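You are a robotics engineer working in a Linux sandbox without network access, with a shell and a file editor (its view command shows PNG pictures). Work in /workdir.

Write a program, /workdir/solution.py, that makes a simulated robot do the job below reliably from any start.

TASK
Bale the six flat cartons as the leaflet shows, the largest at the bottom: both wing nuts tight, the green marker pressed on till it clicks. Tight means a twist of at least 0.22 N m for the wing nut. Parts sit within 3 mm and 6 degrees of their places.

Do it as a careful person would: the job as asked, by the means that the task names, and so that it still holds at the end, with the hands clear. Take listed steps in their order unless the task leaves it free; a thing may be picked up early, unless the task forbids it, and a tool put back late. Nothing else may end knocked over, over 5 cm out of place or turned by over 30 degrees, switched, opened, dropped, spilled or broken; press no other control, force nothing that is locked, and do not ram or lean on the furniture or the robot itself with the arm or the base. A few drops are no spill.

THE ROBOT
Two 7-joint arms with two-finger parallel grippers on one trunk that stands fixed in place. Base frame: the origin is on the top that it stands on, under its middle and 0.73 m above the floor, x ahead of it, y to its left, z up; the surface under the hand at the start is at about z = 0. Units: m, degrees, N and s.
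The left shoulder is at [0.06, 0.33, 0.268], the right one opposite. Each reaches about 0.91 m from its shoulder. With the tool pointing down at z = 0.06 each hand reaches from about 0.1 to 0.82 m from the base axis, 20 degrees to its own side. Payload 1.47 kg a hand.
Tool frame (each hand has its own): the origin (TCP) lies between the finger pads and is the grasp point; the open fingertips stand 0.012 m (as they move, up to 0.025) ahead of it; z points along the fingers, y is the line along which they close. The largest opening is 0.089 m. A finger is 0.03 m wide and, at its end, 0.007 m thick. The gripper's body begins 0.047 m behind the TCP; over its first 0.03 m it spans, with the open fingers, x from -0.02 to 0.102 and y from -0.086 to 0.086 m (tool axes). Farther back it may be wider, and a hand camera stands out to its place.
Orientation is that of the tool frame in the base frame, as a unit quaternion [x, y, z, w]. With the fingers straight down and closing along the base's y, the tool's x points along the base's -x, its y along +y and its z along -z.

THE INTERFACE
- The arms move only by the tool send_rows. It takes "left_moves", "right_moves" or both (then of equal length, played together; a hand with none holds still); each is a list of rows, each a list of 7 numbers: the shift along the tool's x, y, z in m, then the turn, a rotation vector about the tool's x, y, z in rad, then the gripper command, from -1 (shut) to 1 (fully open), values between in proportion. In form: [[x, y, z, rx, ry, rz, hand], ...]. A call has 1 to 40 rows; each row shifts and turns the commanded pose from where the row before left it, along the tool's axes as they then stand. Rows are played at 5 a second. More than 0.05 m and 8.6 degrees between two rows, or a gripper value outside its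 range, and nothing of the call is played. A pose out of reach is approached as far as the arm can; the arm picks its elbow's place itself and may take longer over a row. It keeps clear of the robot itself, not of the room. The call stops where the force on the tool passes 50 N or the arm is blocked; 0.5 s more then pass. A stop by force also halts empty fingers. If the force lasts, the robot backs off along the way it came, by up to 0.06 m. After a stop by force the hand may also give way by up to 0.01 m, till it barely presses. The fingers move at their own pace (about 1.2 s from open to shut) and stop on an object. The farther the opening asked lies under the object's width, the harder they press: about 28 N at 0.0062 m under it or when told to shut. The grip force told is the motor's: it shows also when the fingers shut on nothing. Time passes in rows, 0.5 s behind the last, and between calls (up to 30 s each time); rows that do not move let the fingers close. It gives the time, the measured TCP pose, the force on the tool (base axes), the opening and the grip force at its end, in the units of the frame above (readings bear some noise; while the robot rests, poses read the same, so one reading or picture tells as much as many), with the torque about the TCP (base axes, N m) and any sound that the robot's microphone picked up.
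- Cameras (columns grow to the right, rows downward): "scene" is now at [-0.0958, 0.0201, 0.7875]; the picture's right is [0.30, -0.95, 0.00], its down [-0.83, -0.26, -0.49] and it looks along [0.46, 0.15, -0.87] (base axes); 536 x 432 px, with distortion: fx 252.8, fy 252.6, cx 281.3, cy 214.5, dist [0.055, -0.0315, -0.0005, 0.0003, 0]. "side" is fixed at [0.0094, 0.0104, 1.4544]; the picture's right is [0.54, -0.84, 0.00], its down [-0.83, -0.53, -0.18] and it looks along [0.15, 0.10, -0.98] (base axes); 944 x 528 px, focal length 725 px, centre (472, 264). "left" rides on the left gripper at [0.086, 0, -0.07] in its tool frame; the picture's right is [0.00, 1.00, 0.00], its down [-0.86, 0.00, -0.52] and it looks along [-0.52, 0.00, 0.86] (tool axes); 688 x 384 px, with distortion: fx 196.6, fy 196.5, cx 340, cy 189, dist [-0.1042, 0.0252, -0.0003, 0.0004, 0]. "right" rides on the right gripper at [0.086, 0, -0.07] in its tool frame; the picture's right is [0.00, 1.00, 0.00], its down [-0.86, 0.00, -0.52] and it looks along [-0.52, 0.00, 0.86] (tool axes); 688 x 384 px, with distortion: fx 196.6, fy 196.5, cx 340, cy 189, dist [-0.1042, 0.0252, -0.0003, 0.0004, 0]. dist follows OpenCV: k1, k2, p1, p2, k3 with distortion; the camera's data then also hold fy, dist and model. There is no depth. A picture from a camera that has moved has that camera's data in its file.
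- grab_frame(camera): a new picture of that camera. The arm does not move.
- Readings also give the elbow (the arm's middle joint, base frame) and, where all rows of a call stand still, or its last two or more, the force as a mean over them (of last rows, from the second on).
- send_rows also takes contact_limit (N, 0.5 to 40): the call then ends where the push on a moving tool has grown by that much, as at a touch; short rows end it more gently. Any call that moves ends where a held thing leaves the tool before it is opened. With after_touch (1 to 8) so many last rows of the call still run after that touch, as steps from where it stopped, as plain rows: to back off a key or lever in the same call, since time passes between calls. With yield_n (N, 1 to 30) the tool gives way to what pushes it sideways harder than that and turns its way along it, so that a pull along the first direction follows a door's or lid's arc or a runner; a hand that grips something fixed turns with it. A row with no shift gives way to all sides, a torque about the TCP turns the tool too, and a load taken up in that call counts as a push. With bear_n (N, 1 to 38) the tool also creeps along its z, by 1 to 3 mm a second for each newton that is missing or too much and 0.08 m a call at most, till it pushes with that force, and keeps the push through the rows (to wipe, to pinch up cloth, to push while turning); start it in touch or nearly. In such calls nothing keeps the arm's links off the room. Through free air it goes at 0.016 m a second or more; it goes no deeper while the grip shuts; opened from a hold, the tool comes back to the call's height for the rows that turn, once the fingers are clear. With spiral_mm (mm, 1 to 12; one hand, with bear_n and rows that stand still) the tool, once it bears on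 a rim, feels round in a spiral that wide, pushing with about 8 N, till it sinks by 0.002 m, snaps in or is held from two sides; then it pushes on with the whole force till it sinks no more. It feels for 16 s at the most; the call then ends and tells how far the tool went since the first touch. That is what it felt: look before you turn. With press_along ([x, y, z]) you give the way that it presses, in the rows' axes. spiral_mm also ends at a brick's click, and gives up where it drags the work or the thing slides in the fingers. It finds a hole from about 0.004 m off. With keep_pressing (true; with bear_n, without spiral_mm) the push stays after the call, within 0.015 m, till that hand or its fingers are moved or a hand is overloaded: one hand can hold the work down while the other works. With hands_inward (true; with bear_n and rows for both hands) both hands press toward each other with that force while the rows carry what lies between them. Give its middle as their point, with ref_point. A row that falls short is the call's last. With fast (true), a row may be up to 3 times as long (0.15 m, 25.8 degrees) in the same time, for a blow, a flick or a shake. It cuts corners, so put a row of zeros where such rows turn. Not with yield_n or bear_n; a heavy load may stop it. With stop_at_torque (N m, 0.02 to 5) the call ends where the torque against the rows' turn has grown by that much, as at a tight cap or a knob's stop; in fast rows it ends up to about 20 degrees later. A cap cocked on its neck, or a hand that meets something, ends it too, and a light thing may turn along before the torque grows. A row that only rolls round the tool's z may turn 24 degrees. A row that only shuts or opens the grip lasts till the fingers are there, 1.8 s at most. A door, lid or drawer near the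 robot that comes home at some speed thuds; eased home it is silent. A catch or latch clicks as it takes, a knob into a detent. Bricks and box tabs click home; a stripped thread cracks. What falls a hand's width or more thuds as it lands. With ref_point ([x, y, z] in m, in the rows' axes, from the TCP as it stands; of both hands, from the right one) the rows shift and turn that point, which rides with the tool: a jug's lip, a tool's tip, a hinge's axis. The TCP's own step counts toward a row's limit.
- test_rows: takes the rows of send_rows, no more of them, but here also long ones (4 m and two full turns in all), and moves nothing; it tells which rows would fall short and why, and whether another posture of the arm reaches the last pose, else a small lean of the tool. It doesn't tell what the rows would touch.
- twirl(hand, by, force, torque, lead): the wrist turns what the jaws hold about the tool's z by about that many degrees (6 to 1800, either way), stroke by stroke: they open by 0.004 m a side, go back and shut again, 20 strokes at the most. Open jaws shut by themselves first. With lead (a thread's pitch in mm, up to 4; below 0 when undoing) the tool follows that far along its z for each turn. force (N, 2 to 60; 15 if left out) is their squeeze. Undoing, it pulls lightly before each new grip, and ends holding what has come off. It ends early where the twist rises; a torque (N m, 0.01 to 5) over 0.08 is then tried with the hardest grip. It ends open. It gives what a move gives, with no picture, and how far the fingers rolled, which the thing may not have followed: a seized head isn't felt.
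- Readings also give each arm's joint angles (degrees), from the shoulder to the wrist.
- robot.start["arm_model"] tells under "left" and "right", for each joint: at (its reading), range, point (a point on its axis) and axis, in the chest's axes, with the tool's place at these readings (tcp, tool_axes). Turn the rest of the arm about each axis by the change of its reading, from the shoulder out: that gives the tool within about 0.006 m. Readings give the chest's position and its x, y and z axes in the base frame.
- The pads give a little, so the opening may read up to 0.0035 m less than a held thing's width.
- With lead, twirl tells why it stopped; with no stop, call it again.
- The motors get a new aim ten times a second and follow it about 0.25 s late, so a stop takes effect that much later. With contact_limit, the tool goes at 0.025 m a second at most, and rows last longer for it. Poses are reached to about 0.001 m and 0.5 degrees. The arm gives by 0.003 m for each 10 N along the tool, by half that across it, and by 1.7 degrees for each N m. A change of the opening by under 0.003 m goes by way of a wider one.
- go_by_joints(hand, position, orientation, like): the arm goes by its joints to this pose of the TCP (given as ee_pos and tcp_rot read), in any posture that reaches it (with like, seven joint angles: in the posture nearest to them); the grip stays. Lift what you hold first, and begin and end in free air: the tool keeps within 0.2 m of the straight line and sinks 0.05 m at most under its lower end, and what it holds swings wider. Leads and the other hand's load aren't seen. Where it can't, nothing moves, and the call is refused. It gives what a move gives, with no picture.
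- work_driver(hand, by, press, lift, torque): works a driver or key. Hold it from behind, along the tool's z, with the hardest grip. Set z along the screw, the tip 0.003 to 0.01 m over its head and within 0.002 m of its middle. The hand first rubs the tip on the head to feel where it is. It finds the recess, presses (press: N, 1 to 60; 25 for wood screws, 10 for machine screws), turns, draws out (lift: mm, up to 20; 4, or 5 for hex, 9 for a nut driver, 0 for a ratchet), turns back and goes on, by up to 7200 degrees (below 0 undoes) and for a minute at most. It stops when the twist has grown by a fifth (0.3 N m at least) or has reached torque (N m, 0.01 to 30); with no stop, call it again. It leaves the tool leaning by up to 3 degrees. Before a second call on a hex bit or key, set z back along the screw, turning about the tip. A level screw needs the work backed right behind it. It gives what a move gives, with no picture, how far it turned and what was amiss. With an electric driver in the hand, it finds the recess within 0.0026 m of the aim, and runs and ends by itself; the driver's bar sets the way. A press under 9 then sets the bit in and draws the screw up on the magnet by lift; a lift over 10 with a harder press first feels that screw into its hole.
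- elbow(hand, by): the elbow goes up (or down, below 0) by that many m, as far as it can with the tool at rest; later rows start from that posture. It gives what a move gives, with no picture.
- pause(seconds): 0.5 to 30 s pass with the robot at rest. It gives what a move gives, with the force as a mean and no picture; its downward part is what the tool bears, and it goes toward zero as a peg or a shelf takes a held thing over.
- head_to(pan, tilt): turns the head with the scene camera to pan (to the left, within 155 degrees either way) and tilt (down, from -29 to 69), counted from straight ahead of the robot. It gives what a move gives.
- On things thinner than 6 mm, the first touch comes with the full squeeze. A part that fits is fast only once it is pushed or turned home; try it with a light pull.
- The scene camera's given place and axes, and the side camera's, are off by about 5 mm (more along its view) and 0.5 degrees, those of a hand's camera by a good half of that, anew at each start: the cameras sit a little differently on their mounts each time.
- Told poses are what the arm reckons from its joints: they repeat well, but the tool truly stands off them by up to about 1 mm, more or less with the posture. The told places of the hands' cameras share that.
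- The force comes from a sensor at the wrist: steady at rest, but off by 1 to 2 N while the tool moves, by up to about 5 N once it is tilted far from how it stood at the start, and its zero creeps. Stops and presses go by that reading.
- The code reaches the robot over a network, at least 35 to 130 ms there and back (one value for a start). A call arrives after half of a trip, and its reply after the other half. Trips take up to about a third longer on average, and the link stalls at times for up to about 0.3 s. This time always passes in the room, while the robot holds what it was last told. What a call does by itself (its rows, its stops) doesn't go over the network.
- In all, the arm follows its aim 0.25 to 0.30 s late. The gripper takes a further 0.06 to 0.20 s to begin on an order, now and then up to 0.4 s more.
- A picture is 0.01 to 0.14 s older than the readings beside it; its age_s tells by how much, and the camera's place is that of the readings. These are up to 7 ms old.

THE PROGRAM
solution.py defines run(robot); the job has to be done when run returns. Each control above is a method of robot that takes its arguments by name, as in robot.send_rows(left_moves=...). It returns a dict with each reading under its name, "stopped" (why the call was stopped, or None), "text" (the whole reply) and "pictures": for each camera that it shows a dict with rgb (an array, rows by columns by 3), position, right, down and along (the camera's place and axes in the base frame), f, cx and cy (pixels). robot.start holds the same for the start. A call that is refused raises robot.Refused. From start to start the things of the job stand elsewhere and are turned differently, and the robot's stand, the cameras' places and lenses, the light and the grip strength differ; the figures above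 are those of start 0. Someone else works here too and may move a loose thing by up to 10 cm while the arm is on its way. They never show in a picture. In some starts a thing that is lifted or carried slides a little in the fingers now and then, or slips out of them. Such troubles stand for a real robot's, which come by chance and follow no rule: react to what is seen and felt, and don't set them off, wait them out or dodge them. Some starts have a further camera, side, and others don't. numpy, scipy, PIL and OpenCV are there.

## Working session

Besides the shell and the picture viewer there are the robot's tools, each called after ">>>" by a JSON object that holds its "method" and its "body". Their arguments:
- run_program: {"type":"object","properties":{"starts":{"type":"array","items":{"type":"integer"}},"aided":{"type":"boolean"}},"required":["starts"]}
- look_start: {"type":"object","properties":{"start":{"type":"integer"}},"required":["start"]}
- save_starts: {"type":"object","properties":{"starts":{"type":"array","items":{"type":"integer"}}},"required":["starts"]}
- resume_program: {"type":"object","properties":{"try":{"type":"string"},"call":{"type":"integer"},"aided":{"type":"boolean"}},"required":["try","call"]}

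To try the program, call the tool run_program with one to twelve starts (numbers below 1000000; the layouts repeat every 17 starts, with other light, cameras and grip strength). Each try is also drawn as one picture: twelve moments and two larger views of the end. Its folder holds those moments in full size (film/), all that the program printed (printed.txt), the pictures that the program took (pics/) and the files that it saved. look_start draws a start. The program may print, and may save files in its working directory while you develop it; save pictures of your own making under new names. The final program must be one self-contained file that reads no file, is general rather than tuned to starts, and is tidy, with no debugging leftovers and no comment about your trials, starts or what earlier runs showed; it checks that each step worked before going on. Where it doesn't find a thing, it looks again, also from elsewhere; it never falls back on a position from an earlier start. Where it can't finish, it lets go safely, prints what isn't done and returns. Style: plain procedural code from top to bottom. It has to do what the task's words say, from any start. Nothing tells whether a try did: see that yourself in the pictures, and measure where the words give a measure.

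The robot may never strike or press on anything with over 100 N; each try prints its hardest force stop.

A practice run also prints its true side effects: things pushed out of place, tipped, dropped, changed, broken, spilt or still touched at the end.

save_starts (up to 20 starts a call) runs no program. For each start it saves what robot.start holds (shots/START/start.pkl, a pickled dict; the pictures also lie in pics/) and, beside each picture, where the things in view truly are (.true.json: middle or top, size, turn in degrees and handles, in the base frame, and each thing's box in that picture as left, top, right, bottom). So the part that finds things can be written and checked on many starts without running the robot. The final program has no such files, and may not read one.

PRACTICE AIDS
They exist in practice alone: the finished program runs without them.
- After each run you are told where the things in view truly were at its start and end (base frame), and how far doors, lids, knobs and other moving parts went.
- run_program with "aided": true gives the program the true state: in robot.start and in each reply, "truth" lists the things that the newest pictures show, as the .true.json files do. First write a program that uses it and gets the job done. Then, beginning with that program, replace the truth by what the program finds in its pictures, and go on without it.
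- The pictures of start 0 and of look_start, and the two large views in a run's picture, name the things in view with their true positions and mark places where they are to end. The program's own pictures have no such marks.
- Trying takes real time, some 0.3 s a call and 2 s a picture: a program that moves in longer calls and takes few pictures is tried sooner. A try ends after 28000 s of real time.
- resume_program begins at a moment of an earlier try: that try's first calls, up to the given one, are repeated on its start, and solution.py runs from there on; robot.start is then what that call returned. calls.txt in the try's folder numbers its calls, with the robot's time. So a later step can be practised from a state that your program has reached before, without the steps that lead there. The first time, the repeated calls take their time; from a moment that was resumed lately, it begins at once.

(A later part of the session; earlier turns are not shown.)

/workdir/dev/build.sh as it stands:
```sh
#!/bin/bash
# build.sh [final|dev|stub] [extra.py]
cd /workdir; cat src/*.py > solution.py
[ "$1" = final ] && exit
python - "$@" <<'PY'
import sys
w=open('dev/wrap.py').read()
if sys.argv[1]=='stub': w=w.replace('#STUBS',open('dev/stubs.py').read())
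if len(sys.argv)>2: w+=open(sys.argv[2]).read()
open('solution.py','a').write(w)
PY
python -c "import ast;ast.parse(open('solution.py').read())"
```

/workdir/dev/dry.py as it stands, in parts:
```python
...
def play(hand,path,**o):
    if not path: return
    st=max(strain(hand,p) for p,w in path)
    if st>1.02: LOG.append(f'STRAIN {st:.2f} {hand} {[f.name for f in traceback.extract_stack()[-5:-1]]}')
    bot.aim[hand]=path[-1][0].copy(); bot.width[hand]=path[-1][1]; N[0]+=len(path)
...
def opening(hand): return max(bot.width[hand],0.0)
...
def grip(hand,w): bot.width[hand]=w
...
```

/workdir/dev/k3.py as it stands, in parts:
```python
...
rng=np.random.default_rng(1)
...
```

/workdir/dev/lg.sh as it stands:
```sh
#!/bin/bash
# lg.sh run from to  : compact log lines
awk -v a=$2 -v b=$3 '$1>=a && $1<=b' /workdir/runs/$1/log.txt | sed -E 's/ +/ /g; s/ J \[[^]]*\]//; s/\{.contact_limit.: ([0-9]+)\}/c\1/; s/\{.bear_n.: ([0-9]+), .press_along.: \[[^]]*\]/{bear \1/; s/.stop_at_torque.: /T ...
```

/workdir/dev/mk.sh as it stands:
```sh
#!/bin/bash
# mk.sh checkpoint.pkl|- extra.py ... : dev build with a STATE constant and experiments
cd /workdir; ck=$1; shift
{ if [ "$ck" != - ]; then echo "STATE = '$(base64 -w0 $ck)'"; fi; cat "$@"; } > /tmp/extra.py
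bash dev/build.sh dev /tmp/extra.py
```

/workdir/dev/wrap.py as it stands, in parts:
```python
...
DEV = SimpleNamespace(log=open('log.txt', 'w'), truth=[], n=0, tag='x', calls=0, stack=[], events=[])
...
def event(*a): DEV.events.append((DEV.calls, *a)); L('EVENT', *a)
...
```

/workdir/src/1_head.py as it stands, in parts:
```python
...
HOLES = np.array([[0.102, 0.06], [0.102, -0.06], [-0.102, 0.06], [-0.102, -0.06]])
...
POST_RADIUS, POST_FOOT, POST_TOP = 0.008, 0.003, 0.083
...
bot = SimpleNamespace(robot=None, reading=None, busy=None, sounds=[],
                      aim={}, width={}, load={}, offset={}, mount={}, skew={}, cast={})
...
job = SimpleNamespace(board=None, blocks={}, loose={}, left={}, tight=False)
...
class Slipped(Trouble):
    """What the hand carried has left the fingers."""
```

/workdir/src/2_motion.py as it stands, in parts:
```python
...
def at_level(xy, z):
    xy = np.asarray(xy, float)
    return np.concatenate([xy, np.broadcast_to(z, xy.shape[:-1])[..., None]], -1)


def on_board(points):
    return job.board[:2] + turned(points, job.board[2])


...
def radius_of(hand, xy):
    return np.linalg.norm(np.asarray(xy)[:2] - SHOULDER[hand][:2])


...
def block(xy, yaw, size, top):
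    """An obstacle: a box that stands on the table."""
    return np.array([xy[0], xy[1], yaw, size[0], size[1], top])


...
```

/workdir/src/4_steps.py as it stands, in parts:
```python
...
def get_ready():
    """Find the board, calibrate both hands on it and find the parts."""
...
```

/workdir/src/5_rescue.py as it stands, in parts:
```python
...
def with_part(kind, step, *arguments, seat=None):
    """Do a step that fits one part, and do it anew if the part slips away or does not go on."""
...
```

```bash
cd /workdir && grep -vE "^ *[0-9]+ +[0-9.]+ +(\. |look|chose|TEST)" runs/048_start38/log.txt | sed -E 's/ +/ /g' | cut -c1-220 | head -120
```

```text
 0 905.8 > set_bar 
 0 905.8 > take bar
 5 911.4 > locate bar [ 0.3638 -0.0277 -5.5 ]
 5 911.4 truth ([0.363, -0.028, 0.014], -5.0, 0) score 0.50 err [ 1. 0.8 -0.4]
 5 911.4 < locate [ 0.364 -0.0272 -5.4 ]
 8 917.3 < take ('right', np.float64(0.027775132427291228))
 9 918.5 > fit right bar [0.3153 0.1504] [ 89.9087 -90.0913] 0.027775132427291228 0.1 0.061399999999999996
 10 918.5 EVENT DROP 1.0
 13 925.4 ! fit Slipped('it slipped out of the fingers')
 13 925.4 ! set_bar Slipped('it slipped out of the fingers')
 13 925.4 > free_hands 
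 15 927.2 > rescue bar [0.3153 0.1504 0.0614] False
 15 927.2 > track_down bar
 33 958.5 pose_of bar near [0.306 0.038 0.03 ] -> [0.3139 0.128 0.0695] tilt 6 axis 39 xyaw -92 share 0.58 truth ([0.316, 0.128, 0.095], 89.0, 11) [ -2.1 -0. -25.5] 1.0s
 33 958.5 pose_of bar near [0.318 0.236 0.058] -> [0.3149 0.1249 0.0824] tilt 12 axis 20 xyaw 88 share 0.55 truth ([0.316, 0.128, 0.095], 89.0, 11) [ -1.1 -3.1 -12.6] 1.0s
 33 958.5 pose_of bar near [0.312 0.078 0.071] -> [0.3164 0.1301 0.0852] tilt 13 axis 77 xyaw -91 share 0.58 truth ([0.316, 0.128, 0.095], 89.0, 11) [ 0.4 2.1 -9.8] 1.0s
 33 958.5 pose_of bar near [0.316 0.178 0.071] -> [0.3143 0.1281 0.0729] tilt 8 axis 89 xyaw -92 share 0.58 truth ([0.316, 0.128, 0.095], 89.0, 11) [ -1.7 0.1 -22.1] 1.0s
 33 958.5 pose_of bar near [0.314 0.138 0.071] -> [0.3147 0.125 0.0769] tilt 3 axis 68 xyaw -92 share 0.58 truth ([0.316, 0.128, 0.095], 89.0, 11) [ -1.3 -3. -18.1] 1.0s
 33 958.5 pose_of bar near [ 0.302 -0.002 0.01 ] -> [0.3118 0.1266 0.0541] tilt 31 axis 8 xyaw -92 share 0.55 truth ([0.316, 0.128, 0.095], 89.0, 11) [ -4.2 -1.4 -40.9] 1.0s
 33 958.5 > close_views bar [0.3139 0.128 0.0695]
 45 978.8 pose_of bar near [0.314 0.128 0.069] -> [0.3161 0.1274 0.0892] tilt 11 axis 74 xyaw -91 share 0.58 truth ([0.316, 0.128, 0.095], 89.0, 11) [ 0.1 -0.6 -5.8] 0.9s
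 45 978.8 > stand_up bar [0.3161 0.1274 0.0892]
 52 994.0 > set_down left (0, np.float64(-10.412098517415167))
 58 1005.2 < set_down [ 0.3847 -0.2297 0.009 ]
 58 1005.2 < stand_up [ 0.3847 -0.2297 0.009 ]
 58 1005.2 > track_down bar [ 0.3847 -0.2297 0.009 ]
 58 1005.2 > close_views bar [ 0.3847 -0.2297 0.009 ]
 71 1020.6 pose_of bar near [ 0.385 -0.23 0.009] -> [ 0.387 -0.2309 0.0106] tilt 12 axis -29 xyaw 60 share 0.58 truth ([0.387, -0.23, 0.016], 60.0, 1) [-0. -0.9 -5.4] 0.8s
 71 1020.6 > stand_up bar [ 0.387 -0.2309 0.0106]
 80 1041.1 > set_down right (0, np.float64(0.09316569572563675))
 86 1052.0 < set_down [ 0.3847 -0.2297 0.009 ]
 86 1052.0 < stand_up [ 0.3847 -0.2297 0.009 ]
 86 1052.0 > track_down bar [ 0.3847 -0.2297 0.009 ]
 86 1052.0 > close_views bar [ 0.3847 -0.2297 0.009 ]
 98 1068.0 pose_of bar near [ 0.385 -0.23 0.009] -> [ 0.3852 -0.2286 0.0083] tilt 1 axis -117 xyaw -150 share 0.58 truth ([0.385, -0.229, 0.014], 30.0, 0) [ 0.2 0.4 -5.7] 0.8s
 98 1068.0 > set_bar 
 98 1068.0 > take bar
 103 1075.5 > locate bar [ 0.3852 -0.2286 -150.0976]
 103 1075.5 truth ([0.385, -0.229, 0.014], 30.0, 0) score 0.56 err [ 0.7 0.9 -0.1]
 103 1075.5 < locate [ 0.3857 -0.2281 -150.0976]
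 106 1081.4 < take ('right', np.float64(0.027275132427291227))
 107 1082.6 > fit right bar [0.3153 0.1504] [ 89.9087 -90.0913] 0.027275132427291227 0.1 0.061399999999999996
 108 1082.6 EVENT DROP 0.65
 111 1088.0 ! fit Slipped('it slipped out of the fingers')
 111 1088.0 ! set_bar Slipped('it slipped out of the fingers')
 111 1088.0 > free_hands 
 113 1090.0 > rescue bar [0.3153 0.1504 0.0614] False
 113 1090.0 > track_down bar
 129 1118.0 pose_of bar near [0.396 0.072 0.044] -> [ 0.3882 -0.0271 0.0238] tilt 17 axis -19 xyaw -96 share 0.54 truth ([0.385, -0.028, 0.031], 85.0, 168) [ 3.2 0.9 -7.2] 1.0s
 129 1118.0 pose_of bar near [ 0.378 -0.132 0.01 ] -> [ 0.3875 -0.0298 0.0233] tilt 10 axis -77 xyaw -95 share 0.53 truth ([0.385, -0.028, 0.031], 85.0, 168) [ 2.5 -1.8 -7.7] 0.9s
 129 1118.0 pose_of bar near [0.394 0.032 0.03 ] -> [ 0.3883 -0.028 0.0222] tilt 25 axis -174 xyaw -96 share 0.55 truth ([0.385, -0.028, 0.031], 85.0, 168) [ 3.3 -0. -8.8] 1.0s
 129 1118.0 pose_of bar near [ 0.384 -0.092 0.01 ] -> [ 0.3866 -0.0302 0.031 ] tilt 12 axis -76 xyaw 85 share 0.54 truth ([0.385, -0.028, 0.031], 85.0, 168) [ 1.6 -2.2 -0. ] 0.9s
 129 1118.0 pose_of bar near [ 0.392 -0.008 0.01 ] -> [ 0.385 -0.0284 0.042 ] tilt 14 axis -94 xyaw 86 share 0.55 truth ([0.385, -0.028, 0.031], 85.0, 168) [-0. -0.4 11. ] 0.9s
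 129 1118.0 pose_of bar near [ 0.388 -0.052 0.01 ] -> [ 0.387 -0.0297 0.0277] tilt 11 axis -89 xyaw -95 share 0.56 truth ([0.385, -0.028, 0.031], 85.0, 168) [ 2. -1.7 -3.3] 0.9s
 129 1118.0 > close_views bar [ 0.387 -0.0297 0.0277]
 141 1139.2 pose_of bar near [ 0.387 -0.03 0.028] -> [ 0.3851 -0.029 0.0379] tilt 13 axis -79 xyaw 85 share 0.60 truth ([0.385, -0.028, 0.031], 85.0, 168) [ 0.1 -1. 6.9] 0.9s
 141 1139.2 > stand_up bar [ 0.3851 -0.029 0.0379]
 148 1153.8 > set_down left (0, np.float64(-2.632898111918788))
 155 1168.3 < set_down [ 0.3847 -0.2297 0.009 ]
 155 1168.3 < stand_up [ 0.3847 -0.2297 0.009 ]
 155 1168.3 > track_down bar [ 0.3847 -0.2297 0.009 ]
 155 1168.3 > close_views bar [ 0.3847 -0.2297 0.009 ]
 167 1187.0 pose_of bar near [ 0.385 -0.23 0.009] -> [ 0.3846 -0.2285 0.0203] tilt 0 axis -106 xyaw -120 share 0.60 truth ([0.385, -0.229, 0.014], -120.0, 180) [-0.4 0.5 6.3] 0.7s
 167 1187.0 > stand_up bar [ 0.3846 -0.2285 0.0203]
 174 1202.2 > set_down left (0, np.float64(0.3483172216689571))
 180 1211.0 < set_down [ 0.3847 -0.2297 0.009 ]
 180 1211.0 < stand_up [ 0.3847 -0.2297 0.009 ]
 180 1211.0 > track_down bar [ 0.3847 -0.2297 0.009 ]
 180 1211.0 > close_views bar [ 0.3847 -0.2297 0.009 ]
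 192 1225.3 pose_of bar near [ 0.385 -0.23 0.009] -> [ 0.3852 -0.2291 0.0207] tilt 1 axis -68 xyaw 60 share 0.60 truth ([0.385, -0.229, 0.014], -120.0, 180) [ 0.2 -0.1 6.7] 0.8s
 192 1225.3 > stand_up bar [ 0.3852 -0.2291 0.0207]
 199 1241.2 > set_down left (0, np.float64(0.708657488462066))
 205 1249.8 < set_down [ 0.3847 -0.2297 0.009 ]
 205 1249.8 < stand_up [ 0.3847 -0.2297 0.009 ]
 205 1249.8 > track_down bar [ 0.3847 -0.2297 0.009 ]
 205 1249.8 > close_views bar [ 0.3847 -0.2297 0.009 ]
 217 1264.0 pose_of bar near [ 0.385 -0.23 0.009] -> [ 0.3853 -0.2289 0.0204] tilt 1 axis 52 xyaw -120 share 0.60 truth ([0.385, -0.23, 0.014], -120.0, 180) [0.3 1.1 6.4] 0.8s
 217 1264.0 > stand_up bar [ 0.3853 -0.2289 0.0204]
 224 1279.8 > set_down left (0, np.float64(14.35545179537794))
 230 1288.5 < set_down [ 0.3847 -0.2297 0.009 ]
 230 1288.5 < stand_up [ 0.3847 -0.2297 0.009 ]
 230 1288.5 > track_down bar [ 0.3847 -0.2297 0.009 ]
 230 1288.5 > close_views bar [ 0.3847 -0.2297 0.009 ]
 242 1303.0 pose_of bar near [ 0.385 -0.23 0.009] -> [ 0.3847 -0.2301 0.0209] tilt 2 axis 165 xyaw -120 share 0.60 truth ([0.385, -0.23, 0.014], -120.0, 180) [-0.3 -0.1 6.9] 0.8s
 242 1303.0 > stand_up bar [ 0.3847 -0.2301 0.0209]
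 249 1314.8 > set_down left (0, np.float64(-0.40946275448272457))
 255 1323.2 < set_down [ 0.3847 -0.2297 0.009 ]
 255 1323.2 < stand_up [ 0.3847 -0.2297 0.009 ]
 255 1323.2 > track_down bar [ 0.3847 -0.2297 0.009 ]
 255 1323.2 > close_views bar [ 0.3847 -0.2297 0.009 ]
 267 1342.1 pose_of bar near [ 0.385 -0.23 0.009] -> [ 0.3838 -0.2299 0.0208] tilt 3 axis -32 xyaw -120 share 0.60 truth ([0.384, -0.23, 0.014], -120.0, 180) [-0.2 0.1 6.8] 0.8s
 267 1342.1 > stand_up bar [ 0.3838 -0.2299 0.0208]
 274 1354.3 > set_down left (0, np.float64(-0.07976653143824051))
 280 1363.1 < set_down [ 0.3847 -0.2297 0.009 ]
 280 1363.1 < stand_up [ 0.3847 -0.2297 0.009 ]
 280 1363.1 > track_down bar [ 0.3847 -0.2297 0.009 ]
 280 1363.1 > close_views bar [ 0.3847 -0.2297 0.009 ]
 292 1381.8 pose_of bar near [ 0.385 -0.23 0.009] -> [ 0.3849 -0.2304 0.0209] tilt 1 axis -29 xyaw -120 share 0.60 truth ([0.385, -0.231, 0.014], -120.0, 180) [-0.1 0.6 6.9] 0.8s
 310 1417.7 pose_of bar near [ 0.33 -0.332 0.01 ] -> [ 0.3871 -0.2303 0.0161] tilt 17 axis -27 xyaw -120 share 0.56 truth ([0.385, -0.231, 0.014], -120.0, 180) [2.1 0.7 2.1] 0.9s
 310 1417.7 pose_of bar near [ 0.44 -0.14 0.01] -> [ 0.3849 -0.2316 0.0205] tilt 17 axis 155 xyaw 60 share 0.59 truth ([0.385, -0.231, 0.014], -120.0, 180) [-0.1 -0.6 6.5] 0.9s
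 310 1417.7 pose_of bar near [ 0.35 -0.296 0.01 ] -> [ 0.3842 -0.2318 0.0214] tilt 12 axis -39 xyaw 60 share 0.57 truth ([0.385, -0.231, 0.014], -120.0, 180) [-0.8 -0.8 7.4] 0.9s
 310 1417.7 pose_of bar near [ 0.42 -0.176 0.01 ] -> [ 0.3843 -0.2313 0.0215] tilt 2 axis -53 xyaw -120 share 0.58 truth ([0.385, -0.231, 0.014], -120.0, 180) [-0.7 -0.3 7.5] 0.9s
 310 1417.7 pose_of bar near [ 0.4 -0.212 0.01 ] -> [ 0.384 -0.2317 0.0215] tilt 4 axis -48 xyaw 60 share 0.58 truth ([0.385, -0.231, 0.014], -120.0, 180) [-1. -0.7 7.5] 0.9s
 310 1417.7 pose_of bar near [ 0.372 -0.258 0.01 ] -> [ 0.3847 -0.2306 0.0214] tilt 2 axis 163 xyaw 60 share 0.58 truth ([0.385, -0.231, 0.014], -120.0, 180) [-0.3 0.4 7.4] 0.9s
 310 1417.7 > close_views bar [ 0.3849 -0.2316 0.0205]
 323 1440.5 pose_of bar near [ 0.385 -0.232 0.02 ] -> [ 0.3843 -0.2311 0.0191] tilt 0 axis -109 xyaw -120 share 0.60 truth ([0.385, -0.231, 0.014], -120.0, 180) [-0.7 -0.1 5.1] 0.8s
 323 1440.5 > stand_up bar [ 0.3843 -0.2311 0.0191]
 330 1456.2 > set_down left (0, np.float64(0.3815403564566643))
 336 1465.1 < set_down [ 0.3847 -0.2297 0.009 ]
 336 1465.1 < stand_up [ 0.3847 -0.2297 0.009 ]
 336 1465.1 > track_down bar [ 0.3847 -0.2297 0.009 ]
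 336 1465.1 > close_views bar [ 0.3847 -0.2297 0.009 ]
 348 1479.6 pose_of bar near [ 0.385 -0.23 0.009] -> [ 0.3847 -0.2303 0.0199] tilt 1 axis -95 xyaw -120 share 0.60 truth ([0.385, -0.23, 0.014], -120.0, 180) [-0.3 -0.3 5.9] 0.9s
 348 1479.6 > stand_up bar [ 0.3847 -0.2303 0.0199]
 355 1491.6 > set_down left (0, np.float64(-0.4623498633642697))
 361 1500.5 < set_down [ 0.3847 -0.2297 0.009 ]
 361 1500.5 < stand_up [ 0.3847 -0.2297 0.009 ]
 361 1500.5 > track_down bar [ 0.3847 -0.2297 0.009 ]
 361 1500.5 > close_views bar [ 0.3847 -0.2297 0.009 ]
 373 1519.3 pose_of bar near [ 0.385 -0.23 0.009] -> [ 0.3842 -0.23 0.0206] tilt 1 axis -48 xyaw -121 share 0.60 truth ([0.384, -0.23, 0.014], -120.0, 180) [0.2 0. 6.6] 0.9s
```

View /workdir/runs/048_start38/film.png

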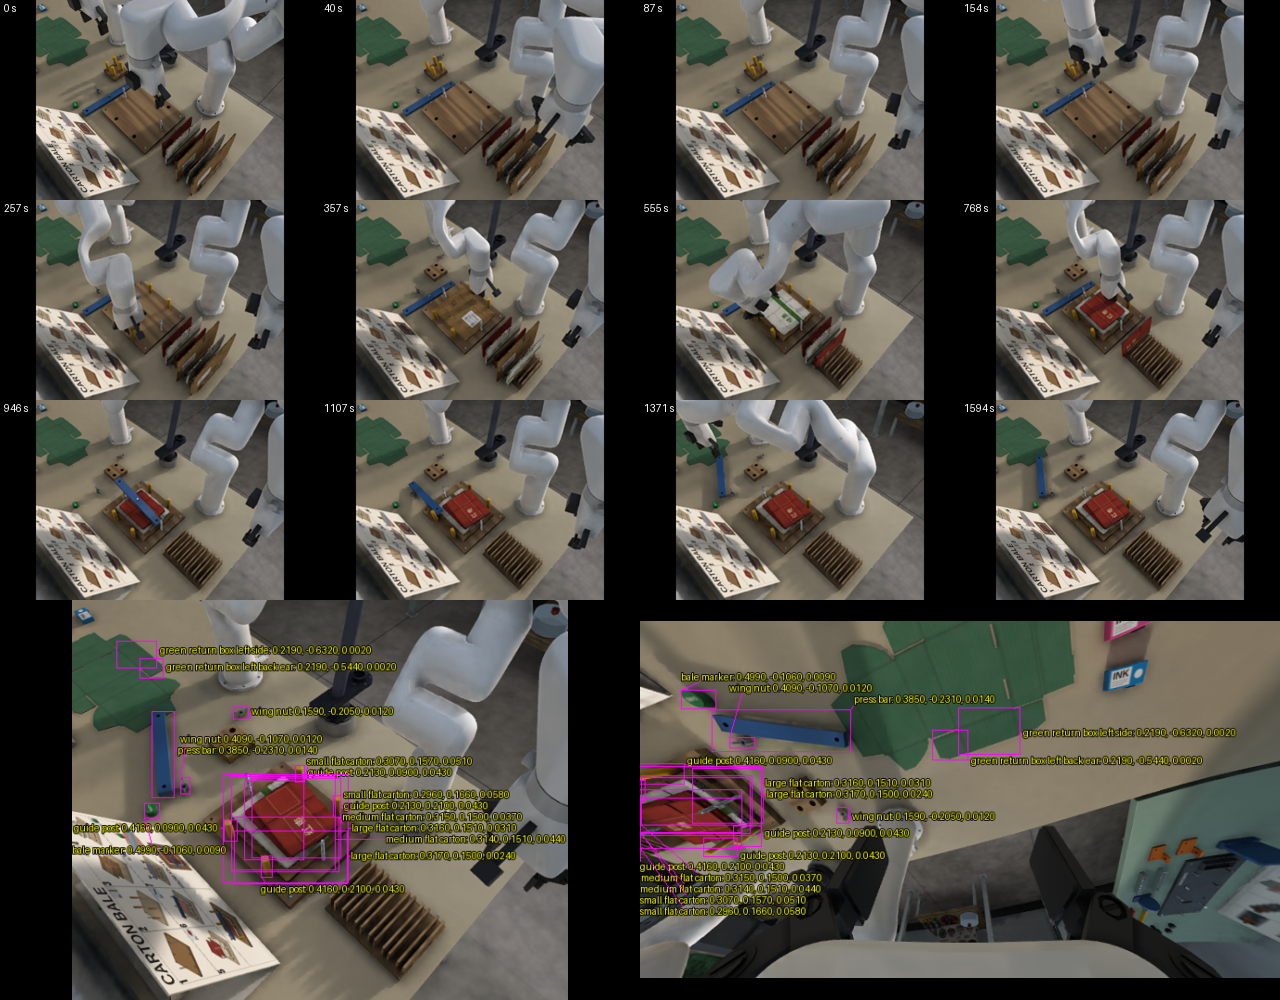

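```bash
cd /workdir
cat > dev/x13.py <<'E'
DEV.drops = []
_follow = follow
def follow(hand, spots, width):
    if hand in bot.load and DEV.drops and any(s.startswith('fit') for s in DEV.stack):
        share = DEV.drops.pop(0); n = max(2, round(share * len(spots)))
        load = bot.load.pop(hand); w = opening(hand) + 0.012
        play(hand, [(p, 0 if i < n - 3 else w) for i, p in enumerate(spots[:n])])
        event('DROP', round(share, 2), bot.aim[hand][:3].round(3).tolist())
        grip(hand, 0); bot.load[hand] = load
        raise Slipped('it slipped out of the fingers')
    _follow(hand, spots, width)
E
cat > dev/x14.py <<'E'
def bale():
    get_ready(); rng = np.random.default_rng()
    for hole in sorted(on_board(HOLES), key=lambda hole: radius_of('left', hole)):
        DEV.drops = [rng.choice([1.0, 1.0, 0.9, 0.8, 0.6, 0.4]) for _ in range(1)]
        with_part('post', set_post, hole, seat=at_level(hole, POST_FOOT))
        job.blocks['posts'].append(block(hole, 0, (0.014, 0.014), POST_TOP))
E
bash dev/mk.sh - dev/x13.py dev/x14.py
```

```text
(no output)
```

>>> {"method": "run_program", "body": {"starts": [57,88,60,63], "aided": true}}

```text
start 57: the program ran to its end; ended at 876 s after 468 calls; force stops 0; side effects: none; picture: runs/049_start57/film.png
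truly, at the start (base frame, m): guide post middle [0.221, 0.039, 0.043], turned 90.0 degrees; guide post middle [0.269, 0.039, 0.043], turned 90.0 degrees; guide post middle [0.221, -0.009, 0.043], turned 90.0 degrees; guide post middle [0.269, -0.009, 0.043], turned 90.0 degrees; large flat carton middle [0.315, 0.672, 0.098], turned 0.0 degrees; large flat carton middle [0.315, 0.604, 0.098], turned 0.0 degrees; medium flat carton middle [0.315, 0.642, 0.086], turned 0.0 degrees; medium flat carton middle [0.315, 0.54, 0.086], turned 0.0 degrees; small flat carton middle [0.315, 0.574, 0.073], turned 0.0 degrees; small flat carton middle [0.315, 0.506, 0.073], turned 0.0 degrees; press bar middle [0.119, -0.07, 0.014], turned -71.0 degrees; wing nut middle [0.332, -0.031, 0.012], turned 120.0 degrees; wing nut middle [0.397, 0.027, 0.012], turned 148.0 degrees; bale marker middle [0.519, -0.023, 0.009], turned 10.0 degrees; leaflet middle [0.597, 0.394, 0.133], turned -85.0 degrees
truly, at the end (base frame, m): guide post middle [0.213, 0.24, 0.043], turned 43.0 degrees; guide post middle [0.416, 0.36, 0.043], turned -139.0 degrees; guide post middle [0.416, 0.241, 0.043], turned 19.0 degrees; guide post middle [0.213, 0.36, 0.043], turned 83.0 degrees; large flat carton middle [0.315, 0.672, 0.098], turned 0.0 degrees; large flat carton middle [0.315, 0.604, 0.098], turned 0.0 degrees; medium flat carton middle [0.315, 0.642, 0.086], turned 0.0 degrees; medium flat carton middle [0.315, 0.54, 0.086], turned 0.0 degrees; small flat carton middle [0.315, 0.574, 0.073], turned 0.0 degrees; small flat carton middle [0.315, 0.506, 0.073], turned 0.0 degrees; press bar middle [0.119, -0.07, 0.014], turned -71.0 degrees; wing nut middle [0.332, -0.031, 0.012], turned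 120.0 degrees; wing nut middle [0.397, 0.027, 0.012], turned 148.0 degrees; bale marker middle [0.519, -0.023, 0.009], turned 10.0 degrees; green return box left front ear middle [0.22, -0.569, 0.002], turned to -0.0 degrees (shut 90.0, open 0.0); green return box left side middle [0.22, -0.482, 0.002], turned to -0.0 degrees (shut 90.0, open 0.0)
truly, parts that move: green return box left front ear turns from 90 (shut) to 0 (open) degrees: -0 at the start, -0 to -0 on the way, -0 at the end; green return box front wall turns from 90 (shut) to 0 (open) degrees: -0 at the start, -0 to -0 on the way, -0 at the end; green return box lid turns from 90 (shut) to 0 (open) degrees: -0 at the start, -0 to -0 on the way, -0 at the end; green return box lid flap turns from 90 (shut) to 0 (open) degrees: -0 at the start, -0 to -0 on the way, -0 at the end; green return box left side turns from 90 (shut) to 0 (open) degrees: -0 at the start, -0 to -0 on the way, -0 at the end; green return box left lid wing turns from 90 (shut) to 0 (open) degrees: 0 at the start, 0 to 0 on the way, 0 at the end; green return box right lid wing turns from 90 (shut) to 0 (open) degrees: 0 at the start, 0 to 0 on the way, 0 at the end
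Trying again: it slipped out of the fingers.
Trying again: it slipped out of the fingers.
Trying again: it slipped out of the fingers.
Trying again: it slipped out of the fingers.
Trying again: it slipped out of the fingers.
The bale is done.
calls 468 cpu 97 events [(82, 'DROP', np.float64(1.0), [0.213, 0.36, 0.105]), (124, 'stand_up:post/set_down:left', ' the held thing left the tool;'), (217, 'fit:leftpost', '', 'heard: thud'), (217, 'DROP', np.float64(0.6), [0.216, 0.147, 0.193]), (316, 'fit:leftpost', '', 'heard: thud'), (316, 'DROP', np.float64(0.4), [0.488, 0.242, 0.16]), (378, 'locate err', 'post', [-2.0, -3.8, -0.0]), (407, 'DROP', np.float64(0.8), [0.456, 0.185, 0.101]), (446, 'locate err', 'post', [-1.7, -3.7, 0.0])]

start 88: the program ran to its end; ended at 715 s after 366 calls; force stops 0; side effects: none; picture: runs/049_start88/film.png
truly, at the start (base frame, m): guide post middle [0.171, -0.111, 0.043], turned 90.0 degrees; guide post middle [0.219, -0.111, 0.043], turned 90.0 degrees; guide post middle [0.171, -0.159, 0.043], turned 90.0 degrees; guide post middle [0.219, -0.159, 0.043], turned 90.0 degrees; large flat carton middle [0.265, 0.522, 0.098], turned 0.0 degrees; large flat carton middle [0.265, 0.454, 0.098], turned 0.0 degrees; medium flat carton middle [0.265, 0.492, 0.086], turned 0.0 degrees; medium flat carton middle [0.265, 0.39, 0.086], turned 0.0 degrees; small flat carton middle [0.265, 0.424, 0.073], turned 0.0 degrees; small flat carton middle [0.265, 0.356, 0.073], turned 0.0 degrees; press bar middle [0.257, -0.034, 0.014], turned -3.0 degrees; wing nut middle [0.334, -0.148, 0.012], turned -24.0 degrees; wing nut middle [0.343, -0.247, 0.012], turned 144.0 degrees; bale marker middle [0.396, -0.181, 0.009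], turned 137.0 degrees; leaflet middle [0.554, 0.109, 0.133], turned -94.0 degrees
truly, at the end (base frame, m): guide post middle [0.164, 0.211, 0.043], turned -12.0 degrees; guide post middle [0.163, 0.09, 0.043], turned 3.0 degrees; guide post middle [0.533, -0.195, 0.04], turned -107.0 degrees; guide post middle [0.366, 0.21, 0.043], turned -122.0 degrees; large flat carton middle [0.265, 0.522, 0.098], turned 0.0 degrees; large flat carton middle [0.265, 0.454, 0.098], turned 0.0 degrees; medium flat carton middle [0.265, 0.492, 0.086], turned 0.0 degrees; medium flat carton middle [0.265, 0.39, 0.086], turned 0.0 degrees; small flat carton middle [0.265, 0.424, 0.073], turned 0.0 degrees; small flat carton middle [0.265, 0.356, 0.073], turned 0.0 degrees; press bar middle [0.257, -0.034, 0.014], turned -3.0 degrees; wing nut middle [0.334, -0.148, 0.012], turned -24.0 degrees; wing nut middle [0.343, -0.247, 0.012], turned 144.0 degrees; bale marker middle [0.396, -0.181, 0.009], turned 137.0 degrees; leaflet middle [0.554, 0.109, 0.133], turned -94.0 degrees; green return box right lid wing middle [0.378, -0.452, 0.002], turned to 0.0 degrees (shut 90.0, open 0.0)
truly, parts that move: green return box back wall turns from 90 (shut) to 0 (open) degrees: -0 at the start, -0 to -0 on the way, -0 at the end; green return box lid flap turns from 90 (shut) to 0 (open) degrees: -0 at the start, -0 to -0 on the way, -0 at the end; green return box right lid wing turns from 90 (shut) to 0 (open) degrees: 0 at the start, 0 to 0 on the way, 0 at the end; green return box left lid wing turns from 90 (shut) to 0 (open) degrees: 0 at the start, 0 to 0 on the way, 0 at the end; green return box left back ear turns from 90 (shut) to 0 (open) degrees: 0 at the start, 0 to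 0 on the way, 0 at the end
Trying again: it slipped out of the fingers.
Trying again: it slipped out of the fingers.
Trying again: it slipped out of the fingers.
Trying again: it slipped out of the fingers.
Stopped: there is no clear way for the hand. Not done: fit 1 x guide post, fit 2 x large carton, fit 2 x medium carton, fit 2 x small carton, fit 1 x press bar, fit 2 x wing nut, fit 1 x marker, tighten the wing nuts.
The hands stay where they are: there is no clear way for the hand.
calls 366 cpu 80 events [(81, 'DROP', np.float64(0.6), [0.165, 0.103, 0.105]), (146, 'locate err', 'post', [-5.9, 2.9, -0.0]), (170, 'DROP', np.float64(0.8), [0.17, 0.066, 0.102]), (237, 'locate err', 'post', [-4.2, 2.5, 0.0]), (264, 'fit:leftpost', '', 'heard: thud'), (264, 'DROP', np.float64(1.0), [0.367, 0.21, 0.102]), (356, 'DROP', np.float64(0.8), [0.335, 0.049, 0.102])]

start 60: the program ran to its end; ended at 5964 s after 2547 calls; force stops 0; side effects: none; picture: runs/049_start60/film.png
truly, at the start (base frame, m): guide post middle [0.221, -0.161, 0.043], turned 90.0 degrees; guide post middle [0.269, -0.161, 0.043], turned 90.0 degrees; guide post middle [0.221, -0.209, 0.043], turned 90.0 degrees; guide post middle [0.269, -0.209, 0.043], turned 90.0 degrees; large flat carton middle [0.315, 0.472, 0.098], turned 0.0 degrees; large flat carton middle [0.315, 0.404, 0.098], turned 0.0 degrees; medium flat carton middle [0.315, 0.442, 0.086], turned 0.0 degrees; medium flat carton middle [0.315, 0.34, 0.086], turned 0.0 degrees; small flat carton middle [0.315, 0.374, 0.073], turned 0.0 degrees; small flat carton middle [0.315, 0.306, 0.073], turned 0.0 degrees; press bar middle [0.345, -0.088, 0.014], turned -1.0 degrees; wing nut middle [0.459, -0.147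, 0.012], turned 82.0 degrees; wing nut middle [0.482, -0.273, 0.012], turned -135.0 degrees; bale marker middle [0.605, -0.121, 0.009], turned 27.0 degrees; leaflet middle [0.594, 0.161, 0.133], turned -93.0 degrees
truly, at the end (base frame, m): guide post middle [0.214, 0.04, 0.043], turned 18.0 degrees; guide post middle [0.626, -0.249, 0.04], turned -65.0 degrees; guide post middle [0.221, -0.209, 0.043], turned 90.0 degrees; guide post middle [0.213, 0.16, 0.043], turned -40.0 degrees; large flat carton middle [0.315, 0.472, 0.098], turned 0.0 degrees; large flat carton middle [0.315, 0.404, 0.098], turned 0.0 degrees; medium flat carton middle [0.315, 0.442, 0.086], turned 0.0 degrees; medium flat carton middle [0.315, 0.34, 0.086], turned 0.0 degrees; small flat carton middle [0.315, 0.374, 0.073], turned 0.0 degrees; small flat carton middle [0.315, 0.306, 0.073], turned 0.0 degrees; press bar middle [0.345, -0.088, 0.014], turned -1.0 degrees; wing nut middle [0.459, -0.147, 0.012], turned 82.0 degrees; wing nut middle [0.482, -0.273, 0.012], turned -135.0 degrees; bale marker middle [0.605, -0.121, 0.009], turned 27.0 degrees; green return box left back ear middle [0.22, -0.594, 0.002], turned to 0.0 degrees (shut 90.0, open 0.0); green return box left lid wing middle [0.232, -0.503, 0.002], turned to 0.0 degrees (shut 90.0, open 0.0)
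truly, parts that move: green return box left back ear turns from 90 (shut) to 0 (open) degrees: 0 at the start, 0 to 0 on the way, 0 at the end; green return box left lid wing turns from 90 (shut) to 0 (open) degrees: 0 at the start, 0 to 0 on the way, 0 at the end; green return box lid flap turns from 90 (shut) to 0 (open) degrees: -0 at the start, -0 to -0 on the way, -0 at the end; green return box lid turns from 90 (shut) to 0 (open) degrees: -0 at the start, -0 to -0 on the way, -0 at the end; green return box right lid wing turns from 90 (shut) to 0 (open) degrees: 0 at the start, 0 to 0 on the way, 0 at the end
 ([0.627, -0.252, 0.04], -102.0, 0)), (938, 'stock', 'post', [[0.0, 0.5, -0.0]]), (975, 'not at place', 'post', [0.626, -0.247], ([0.627, -0.252, 0.04], -102.0, 0)), (1005, 'stock', 'post', [[0.0, 0.3, -0.0]]), (1042, 'not at place', 'post', [0.626, -0.247], ([0.627, -0.252, 0.04], -102.0, 0)), (1072, 'stock', 'post', [[-0.3, 0.3, -0.0]]), (1111, 'not at place', 'post', [0.626, -0.247], ([0.627, -0.252, 0.04], -102.0, 0)), (1141, 'stock', 'post', [[0.0, 0.3, -0.0]]), (1226, 'not at place', 'post', [0.628, -0.248], ([0.627, -0.25, 0.04], -79.0, 0)), (1257, 'stock', 'post', [[0.3, 0.3, -0.0]]), (1297, 'not at place', 'post', [0.626, -0.245], ([0.627, -0.25, 0.04], -79.0, 0)), (1328, 'stock', 'post', [[-0.3, 0.0, -0.0]]), (1368, 'not at place', 'post', [0.626, -0.246], ([0.627, -0.25, 0.04], -79.0, 0)), (1399, 'stock', 'post', [[0.0, 0.5, -0.0]]), (1439, 'not at place', 'post', [0.626, -0.246], ([0.627, -0.25, 0.04], -79.0, 0)), (1470, 'stock', 'post', [[0.0, 0.5, -0.0]]), (1511, 'not at place', 'post', [0.626, -0.245], ([0.627, -0.25, 0.04], -79.0, 0)), (1542, 'stock', 'post', [[-0.3, 0.0, -0.0]]), (1582, 'not at place', 'post', [0.626, -0.245], ([0.627, -0.25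, 0.04], -79.0, 0)), (1613, 'stock', 'post', [[0.0, 0.3, -0.0]]), (1654, 'not at place', 'post', [0.626, -0.246], ([0.627, -0.25, 0.04], -79.0, 0)), (1685, 'stock', 'post', [[-0.3, 0.3, -0.0]]), (1778, 'not at place', 'post', [0.628, -0.25], ([0.627, -0.251, 0.04], -69.0, 0)), (1808, 'stock', 'post', [[0.0, 0.3, -0.0]]), (1845, 'not at place', 'post', [0.626, -0.246], ([0.627, -0.251, 0.04], -69.0, 0)), (1875, 'stock', 'post', [[-0.3, 0.3, -0.0]]), (1913, 'not at place', 'post', [0.626, -0.246], ([0.627, -0.251, 0.04], -69.0, 0)), (1943, 'stock', 'post', [[-0.3, 0.3, -0.0]]), (1981, 'not at place', 'post', [0.626, -0.246], ([0.627, -0.251, 0.04], -69.0, 0)), (2011, 'stock', 'post', [[-0.3, 0.3, -0.0]]), (2049, 'not at place', 'post', [0.626, -0.246], ([0.627, -0.251, 0.04], -69.0, 0)), (2079, 'stock', 'post', [[-0.3, 0.5, -0.0]]), (2117, 'not at place', 'post', [0.626, -0.246], ([0.627, -0.251, 0.04], -69.0, 0)), (2147, 'stock', 'post', [[-0.3, 0.3, -0.0]]), (2184, 'not at place', 'post', [0.626, -0.246], ([0.627, -0.251, 0.04], -69.0, 0)), (2214, 'stock', 'post', [[-0.3, 0.0, -0.0]]), (2343, 'locate err', 'post', [4.3, 4.8, 0.0]), (2349, 'fit:rightpost', '', 'heard: thud'), (2349, 'DROP', np.float64(0.8), [0.453, 0.094, 0.219]), (2510, 'stand_up:post/set_down:right', ' the arm was blocked (forearm ')]

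start 63: the program ran to its end; ended at 755 s after 403 calls; force stops 0; side effects: none; picture: runs/049_start63/film.png
truly, at the start (base frame, m): guide post middle [0.221, -0.061, 0.043], turned 90.0 degrees; guide post middle [0.269, -0.061, 0.043], turned 90.0 degrees; guide post middle [0.221, -0.109, 0.043], turned 90.0 degrees; guide post middle [0.269, -0.109, 0.043], turned 90.0 degrees; large flat carton middle [0.315, 0.572, 0.098], turned 0.0 degrees; large flat carton middle [0.315, 0.504, 0.098], turned 0.0 degrees; medium flat carton middle [0.315, 0.542, 0.086], turned 0.0 degrees; medium flat carton middle [0.315, 0.44, 0.086], turned 0.0 degrees; small flat carton middle [0.315, 0.474, 0.073], turned 0.0 degrees; small flat carton middle [0.315, 0.406, 0.073], turned 0.0 degrees; press bar middle [0.108, 0.113, 0.014], turned -96.0 degrees; wing nut middle [0.404, -0.077, 0.012], turned 10.0 degrees; wing nut middle [0.302, -0.18, 0.012], turned 45.0 degrees; bale marker middle [0.602, -0.091, 0.009], turned 88.0 degrees; leaflet middle [0.601, 0.224, 0.133], turned -90.0 degrees
truly, at the end (base frame, m): guide post middle [0.213, 0.26, 0.043], turned 65.0 degrees; guide post middle [0.488, 0.164, 0.008], turned -166.0 degrees; guide post middle [0.221, -0.109, 0.043], turned 90.0 degrees; guide post middle [0.213, 0.14, 0.043], turned 90.0 degrees; large flat carton middle [0.315, 0.572, 0.098], turned 0.0 degrees; large flat carton middle [0.315, 0.504, 0.098], turned 0.0 degrees; medium flat carton middle [0.315, 0.542, 0.086], turned 0.0 degrees; medium flat carton middle [0.315, 0.44, 0.086], turned 0.0 degrees; small flat carton middle [0.315, 0.474, 0.073], turned 0.0 degrees; small flat carton middle [0.315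, 0.406, 0.073], turned 0.0 degrees; press bar middle [0.108, 0.113, 0.014], turned -96.0 degrees; wing nut middle [0.404, -0.077, 0.012], turned 10.0 degrees; wing nut middle [0.302, -0.18, 0.012], turned 45.0 degrees; bale marker middle [0.602, -0.091, 0.009], turned 88.0 degrees; green return box left side middle [0.22, -0.582, 0.002], turned to -0.0 degrees (shut 90.0, open 0.0); green return box left back ear middle [0.22, -0.494, 0.002], turned to 0.0 degrees (shut 90.0, open 0.0)
truly, parts that move: green return box left side turns from 90 (shut) to 0 (open) degrees: -0 at the start, -0 to -0 on the way, -0 at the end; green return box left back ear turns from 90 (shut) to 0 (open) degrees: 0 at the start, 0 to 0 on the way, 0 at the end; green return box lid flap turns from 90 (shut) to 0 (open) degrees: -0 at the start, -0 to -0 on the way, -0 at the end; green return box lid turns from 90 (shut) to 0 (open) degrees: -0 at the start, -0 to -0 on the way, -0 at the end; green return box left lid wing turns from 90 (shut) to 0 (open) degrees: 0 at the start, 0 to 0 on the way, 0 at the end; green return box right lid wing turns from 90 (shut) to 0 (open) degrees: 0 at the start, 0 to 0 on the way, 0 at the end
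Trying again: it slipped out of the fingers.
Trying again: it slipped out of the fingers.
Trying again: it slipped out of the fingers.
Trying again: no hand can get there.
Trying again: no hand can get there.
Trying again: no hand can get there.
Trying again: no hand can get there.
Trying again: no hand can get there.
Trying again: no hand can get there.
Trying again: no hand can get there.
Trying again: no hand can get there.
Trying again: no hand can get there.
Trying again: no hand can get there.
Stopped: the guide post could not be stood up again. Not done: fit 2 x guide post, fit 2 x large carton, fit 2 x medium carton, fit 2 x small carton, fit 1 x press bar, fit 2 x wing nut, fit 1 x marker, tighten the wing nuts.
calls 403 cpu 112 events [(81, 'DROP', np.float64(0.9), [0.214, 0.246, 0.105]), (179, 'DROP', np.float64(1.0), [0.213, 0.141, 0.102]), (238, 'DROP', np.float64(0.8), [0.416, 0.18, 0.13])]
```

```bash
cd /workdir
bash dev/lg.sh 049_start88 346 366 200 | cut -c1-200; tail -5 runs/049_start88/log.txt | cut -c1-200; echo; grep -nE "not at place|locate post|truth .* score|< set_down|pose_of" runs/049_start60/log.txt | sed -E 's/ +/ /g' | cut -c1-170 | sed -n '20,50p'
```

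```text
 347 676.1 . l 40 [0.1932, -0.0575, 0.1612] a [32, 0, 0] w 0.0317 F [0.7, 0.2, -0.7] Mz 0.0 
 348 684.9 . l 7 [0.1687, -0.1589, 0.129] a [0, 0, 0] w 0.0317 F [1.1, 0.4, -0.8] Mz -0.02 
 348 686.9 chose left [ 0.1695 -0.1592 0.06 0. 0. 0. ] 0.032 room 0.0135 strain 0.89
 350 688.0 look 62 take_post
 350 688.0 > locate post [ 0.1695 -0.1592 0. ]
 350 688.0 truth ([0.171, -0.159, 0.043], 90.0, 0) score 0.45 err [ 0.2 1. -0. ]
 350 688.0 < locate [ 0.1712 -0.158 0. ]
 351 688.0 . l 1 [0.1713, -0.1586, 0.1049] a [0, 0, 0] w 0.0317 F [0.5, -0.1, -1.4] Mz 0.0 
 352 689.0 . l 12 c5 [0.1708, -0.1576, 0.0603] a [0, 0, 0] w 0.0317 F [1.1, 0.1, -0.4] Mz 0.0 
 353 692.0 . l 1 [0.1718, -0.158, 0.0604] a [0, 0, 0] w 0.016 F [1.2, 0.0, -0.4] Mz 0.0 
 353 693.5 < take ('left', np.float64(0.06037513242729122))
 354 693.5 . l 3 [0.1709, -0.1579, 0.1007] a [0, 0, 0] w 0.016 F [0.8, 0.2, -1.5] Mz -0.01 
 354 694.7 > fit left post [0.3669 0.0905] 0.05737513242729122 0.02 0.003
 356 694.7 . l 16 [0.3349, 0.0488, 0.1022] a [111, 0, 0] w 0.0275 F [0.9, 0.1, -0.8] Mz 0.0 
 356 698.6 EVENT DROP 0.8 [0.335, 0.049, 0.102]
 357 698.6 . l 1 [0.3355, 0.047, 0.1061] a [111, 0, 1] w 0.0157 F [-0.5, -0.6, 5.9] Mz -0.02 
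 357 700.1 ! fit Slipped('it slipped out of the fingers')
 357 700.1 ! set_post Slipped('it slipped out of the fingers')
 357 700.1 > free_hands 
 358 700.1 . l 4 [0.3346, 0.049, 0.1425] a [111, 0, 0] w 0.0157 F [0.7, -0.1, -1.4] Mz 0.0 
 358 701.5 > set_down left [0.1582 0.0517]
 360 701.5 . l 19 [0.5147, -0.2003, 0.1] a [-165, 0, 0] w 0.0157 F [0.9, 0.1, -1.3] Mz 0.0 
 360 708.3 chose left [ 0.5149 -0.1995 0.07 195. 0.1582 0.0517] 0.033699999999999994 room 0.0270 strain 0.92
 361 708.3 . l 13 c2 [0.5145, -0.1998, 0.0861] a [-165, 0, 0] w 0.0157 F [0.8, 0.3, -0.3] Mz -0.01 row 5 (left hand): TOUCH by as much as w 
 362 710.0 . l 1 [0.5145, -0.1998, 0.086] a [-165, 0, 0] w 0.0336 F [0.5, 0.1, -0.5] Mz 0.0 
 363 711.2 . l 2 [0.5149, -0.1996, 0.1357] a [-165, 0, 0] w 0.0336 F [0.5, 0.5, -1.2] Mz -0.01 
 364 712.2 . l 1 [0.5148, -0.1993, 0.1407] a [-165, 0, 0] w 0.0336 F [0.6, 0.2, -1.0] Mz -0.01 
 364 713.0 < set_down [ 0.5149 -0.1995 0.047 ]
 365 713.0 . l 1 [0.5148, -0.1994, 0.1406] a [-165, 0, 0] w 0.0435 F [0.6, 0.2, -1.0] Mz 0.0 
 366 714.3 . l 1 [0.5146, -0.1991, 0.1595] a [-165, 0, 0] w 0.0435 F [0.5, 0.3, -1.4] Mz 0.0 
 366 715.1 < free_hands [ 0.5149 -0.1995 0.047 ]
 366 715.1 > rescue post [ 0.5149 -0.1995 0.047 ] [0.3669 0.0905 0.003 ] False
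 366 715.1 > track_down post [ 0.5149 -0.1995 0.047 ]
 366 715.1 > close_views post [ 0.5149 -0.1995 0.047 ]
 366 715.1 ! track_down Trouble('there is no clear way for the hand')
 366 715.1 ! rescue Trouble('there is no clear way for the hand')
 366   715.1  > rescue post [ 0.5149 -0.1995  0.047 ] [0.3669 0.0905 0.003 ] False
 366   715.1    > track_down post [ 0.5149 -0.1995  0.047 ]
 366   715.1      > close_views post [ 0.5149 -0.1995  0.047 ]
 366   715.1    ! track_down Trouble('there is no clear way for the hand')
 366   715.1  ! rescue Trouble('there is no clear way for the hand')

224: 192 376.7 pose_of post near [0.124 0.552 0.01 ] -> [ 0.0998 0.5664 -0.0125] tilt 137 axis 142 xyaw -55 share 0.05 truth ([0.213, 0.16, 0.043], -40.0, 0) [-113.2 406.
225: 192 376.7 pose_of post near [0.454 0.55 0.01 ] -> [ 0.4711 0.5724 -0.0305] tilt 137 axis 72 xyaw -57 share -0.06 truth ([0.213, 0.16, 0.043], -40.0, 0) [258.1 412.4 
226: 192 376.7 pose_of post near [0.116 0.724 0.01 ] -> [0.1063 0.7381 0.0039] tilt 60 axis -70 xyaw 24 share 0.02 truth ([0.213, 0.16, 0.043], -40.0, 0) [-106.7 578.1 -3
227: 192 376.7 pose_of post near [ 0.184 -0.106 0.01 ] -> [ 0.2187 -0.0797 0.0635] tilt 4 axis 25 xyaw 169 share 0.25 truth ([0.217, -0.082, 0.056], 90.0, 0) [1.7 2.3 7.5
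238: 204 396.1 pose_of post near [ 0.219 -0.079 0.061] -> [ 0.2172 -0.0813 0.0552] tilt 1 axis 7 xyaw -116 share 0.39 truth ([0.217, -0.082, 0.056], 90.0, 0) [ 0.2 0.7 -0
254: 217 431.4 < set_down [ 0.3859 -0.219 0.041 ]
267: 229 449.9 pose_of post near [ 0.386 -0.219 0.041] -> [ 0.3858 -0.2174 0.0399] tilt 0 axis -68 xyaw -95 share 0.42 truth ([0.386, -0.218, 0.04], -141.0, 0) [-0.2 0.6 
274: 234 461.2 > locate post [ 0.3858 -0.2174 -0. ]
275: 234 461.2 truth ([0.386, -0.218, 0.04], -141.0, 0) score 0.41 err [-3.5 -0.4 -0. ]
299: 251 488.9 > locate post [0.2135 0.0407 0. ]
300: 251 488.9 truth ([0.214, 0.04, 0.043], 18.0, 0) score 0.43 err [-0.5 -0.1 -0. ]
309: 257 501.2 > locate post [ 0.6273 -0.2466 0. ]
310: 257 501.2 truth ([0.627, -0.248, 0.04], -119.0, 0) score 0.23 err None
311: 257 501.2 EVENT not at place post [0.627, -0.247] ([0.627, -0.248, 0.04], -119.0, 0)
371: 315 648.7 > locate post [ 0.6255 -0.2437 0. ]
372: 315 648.7 truth ([0.627, -0.248, 0.04], -119.0, 0) score 0.23 err None
373: 315 648.7 EVENT not at place post [0.626, -0.244] ([0.627, -0.248, 0.04], -119.0, 0)
432: 372 789.6 > locate post [ 0.6252 -0.2437 0. ]
433: 372 789.6 truth ([0.627, -0.248, 0.04], -119.0, 0) score 0.23 err None
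434: 372 789.6 EVENT not at place post [0.625, -0.244] ([0.627, -0.248, 0.04], -119.0, 0)
493: 429 929.6 > locate post [ 0.6255 -0.2437 0. ]
494: 429 929.6 truth ([0.627, -0.248, 0.04], -119.0, 0) score 0.23 err None
495: 429 929.6 EVENT not at place post [0.626, -0.244] ([0.627, -0.248, 0.04], -119.0, 0)
554: 486 1071.8 > locate post [ 0.6255 -0.2437 0. ]
555: 486 1071.8 truth ([0.627, -0.248, 0.04], -119.0, 0) score 0.24 err None
556: 486 1071.8 EVENT not at place post [0.626, -0.244] ([0.627, -0.248, 0.04], -119.0, 0)
616: 544 1213.7 > locate post [ 0.6252 -0.2435 0. ]
617: 544 1213.7 truth ([0.627, -0.248, 0.04], -119.0, 0) score 0.22 err None
618: 544 1213.7 EVENT not at place post [0.625, -0.243] ([0.627, -0.248, 0.04], -119.0, 0)
677: 601 1356.3 > locate post [ 0.6252 -0.2437 0. ]
678: 601 1356.3 truth ([0.627, -0.248, 0.04], -119.0, 0) score 0.23 err None
```

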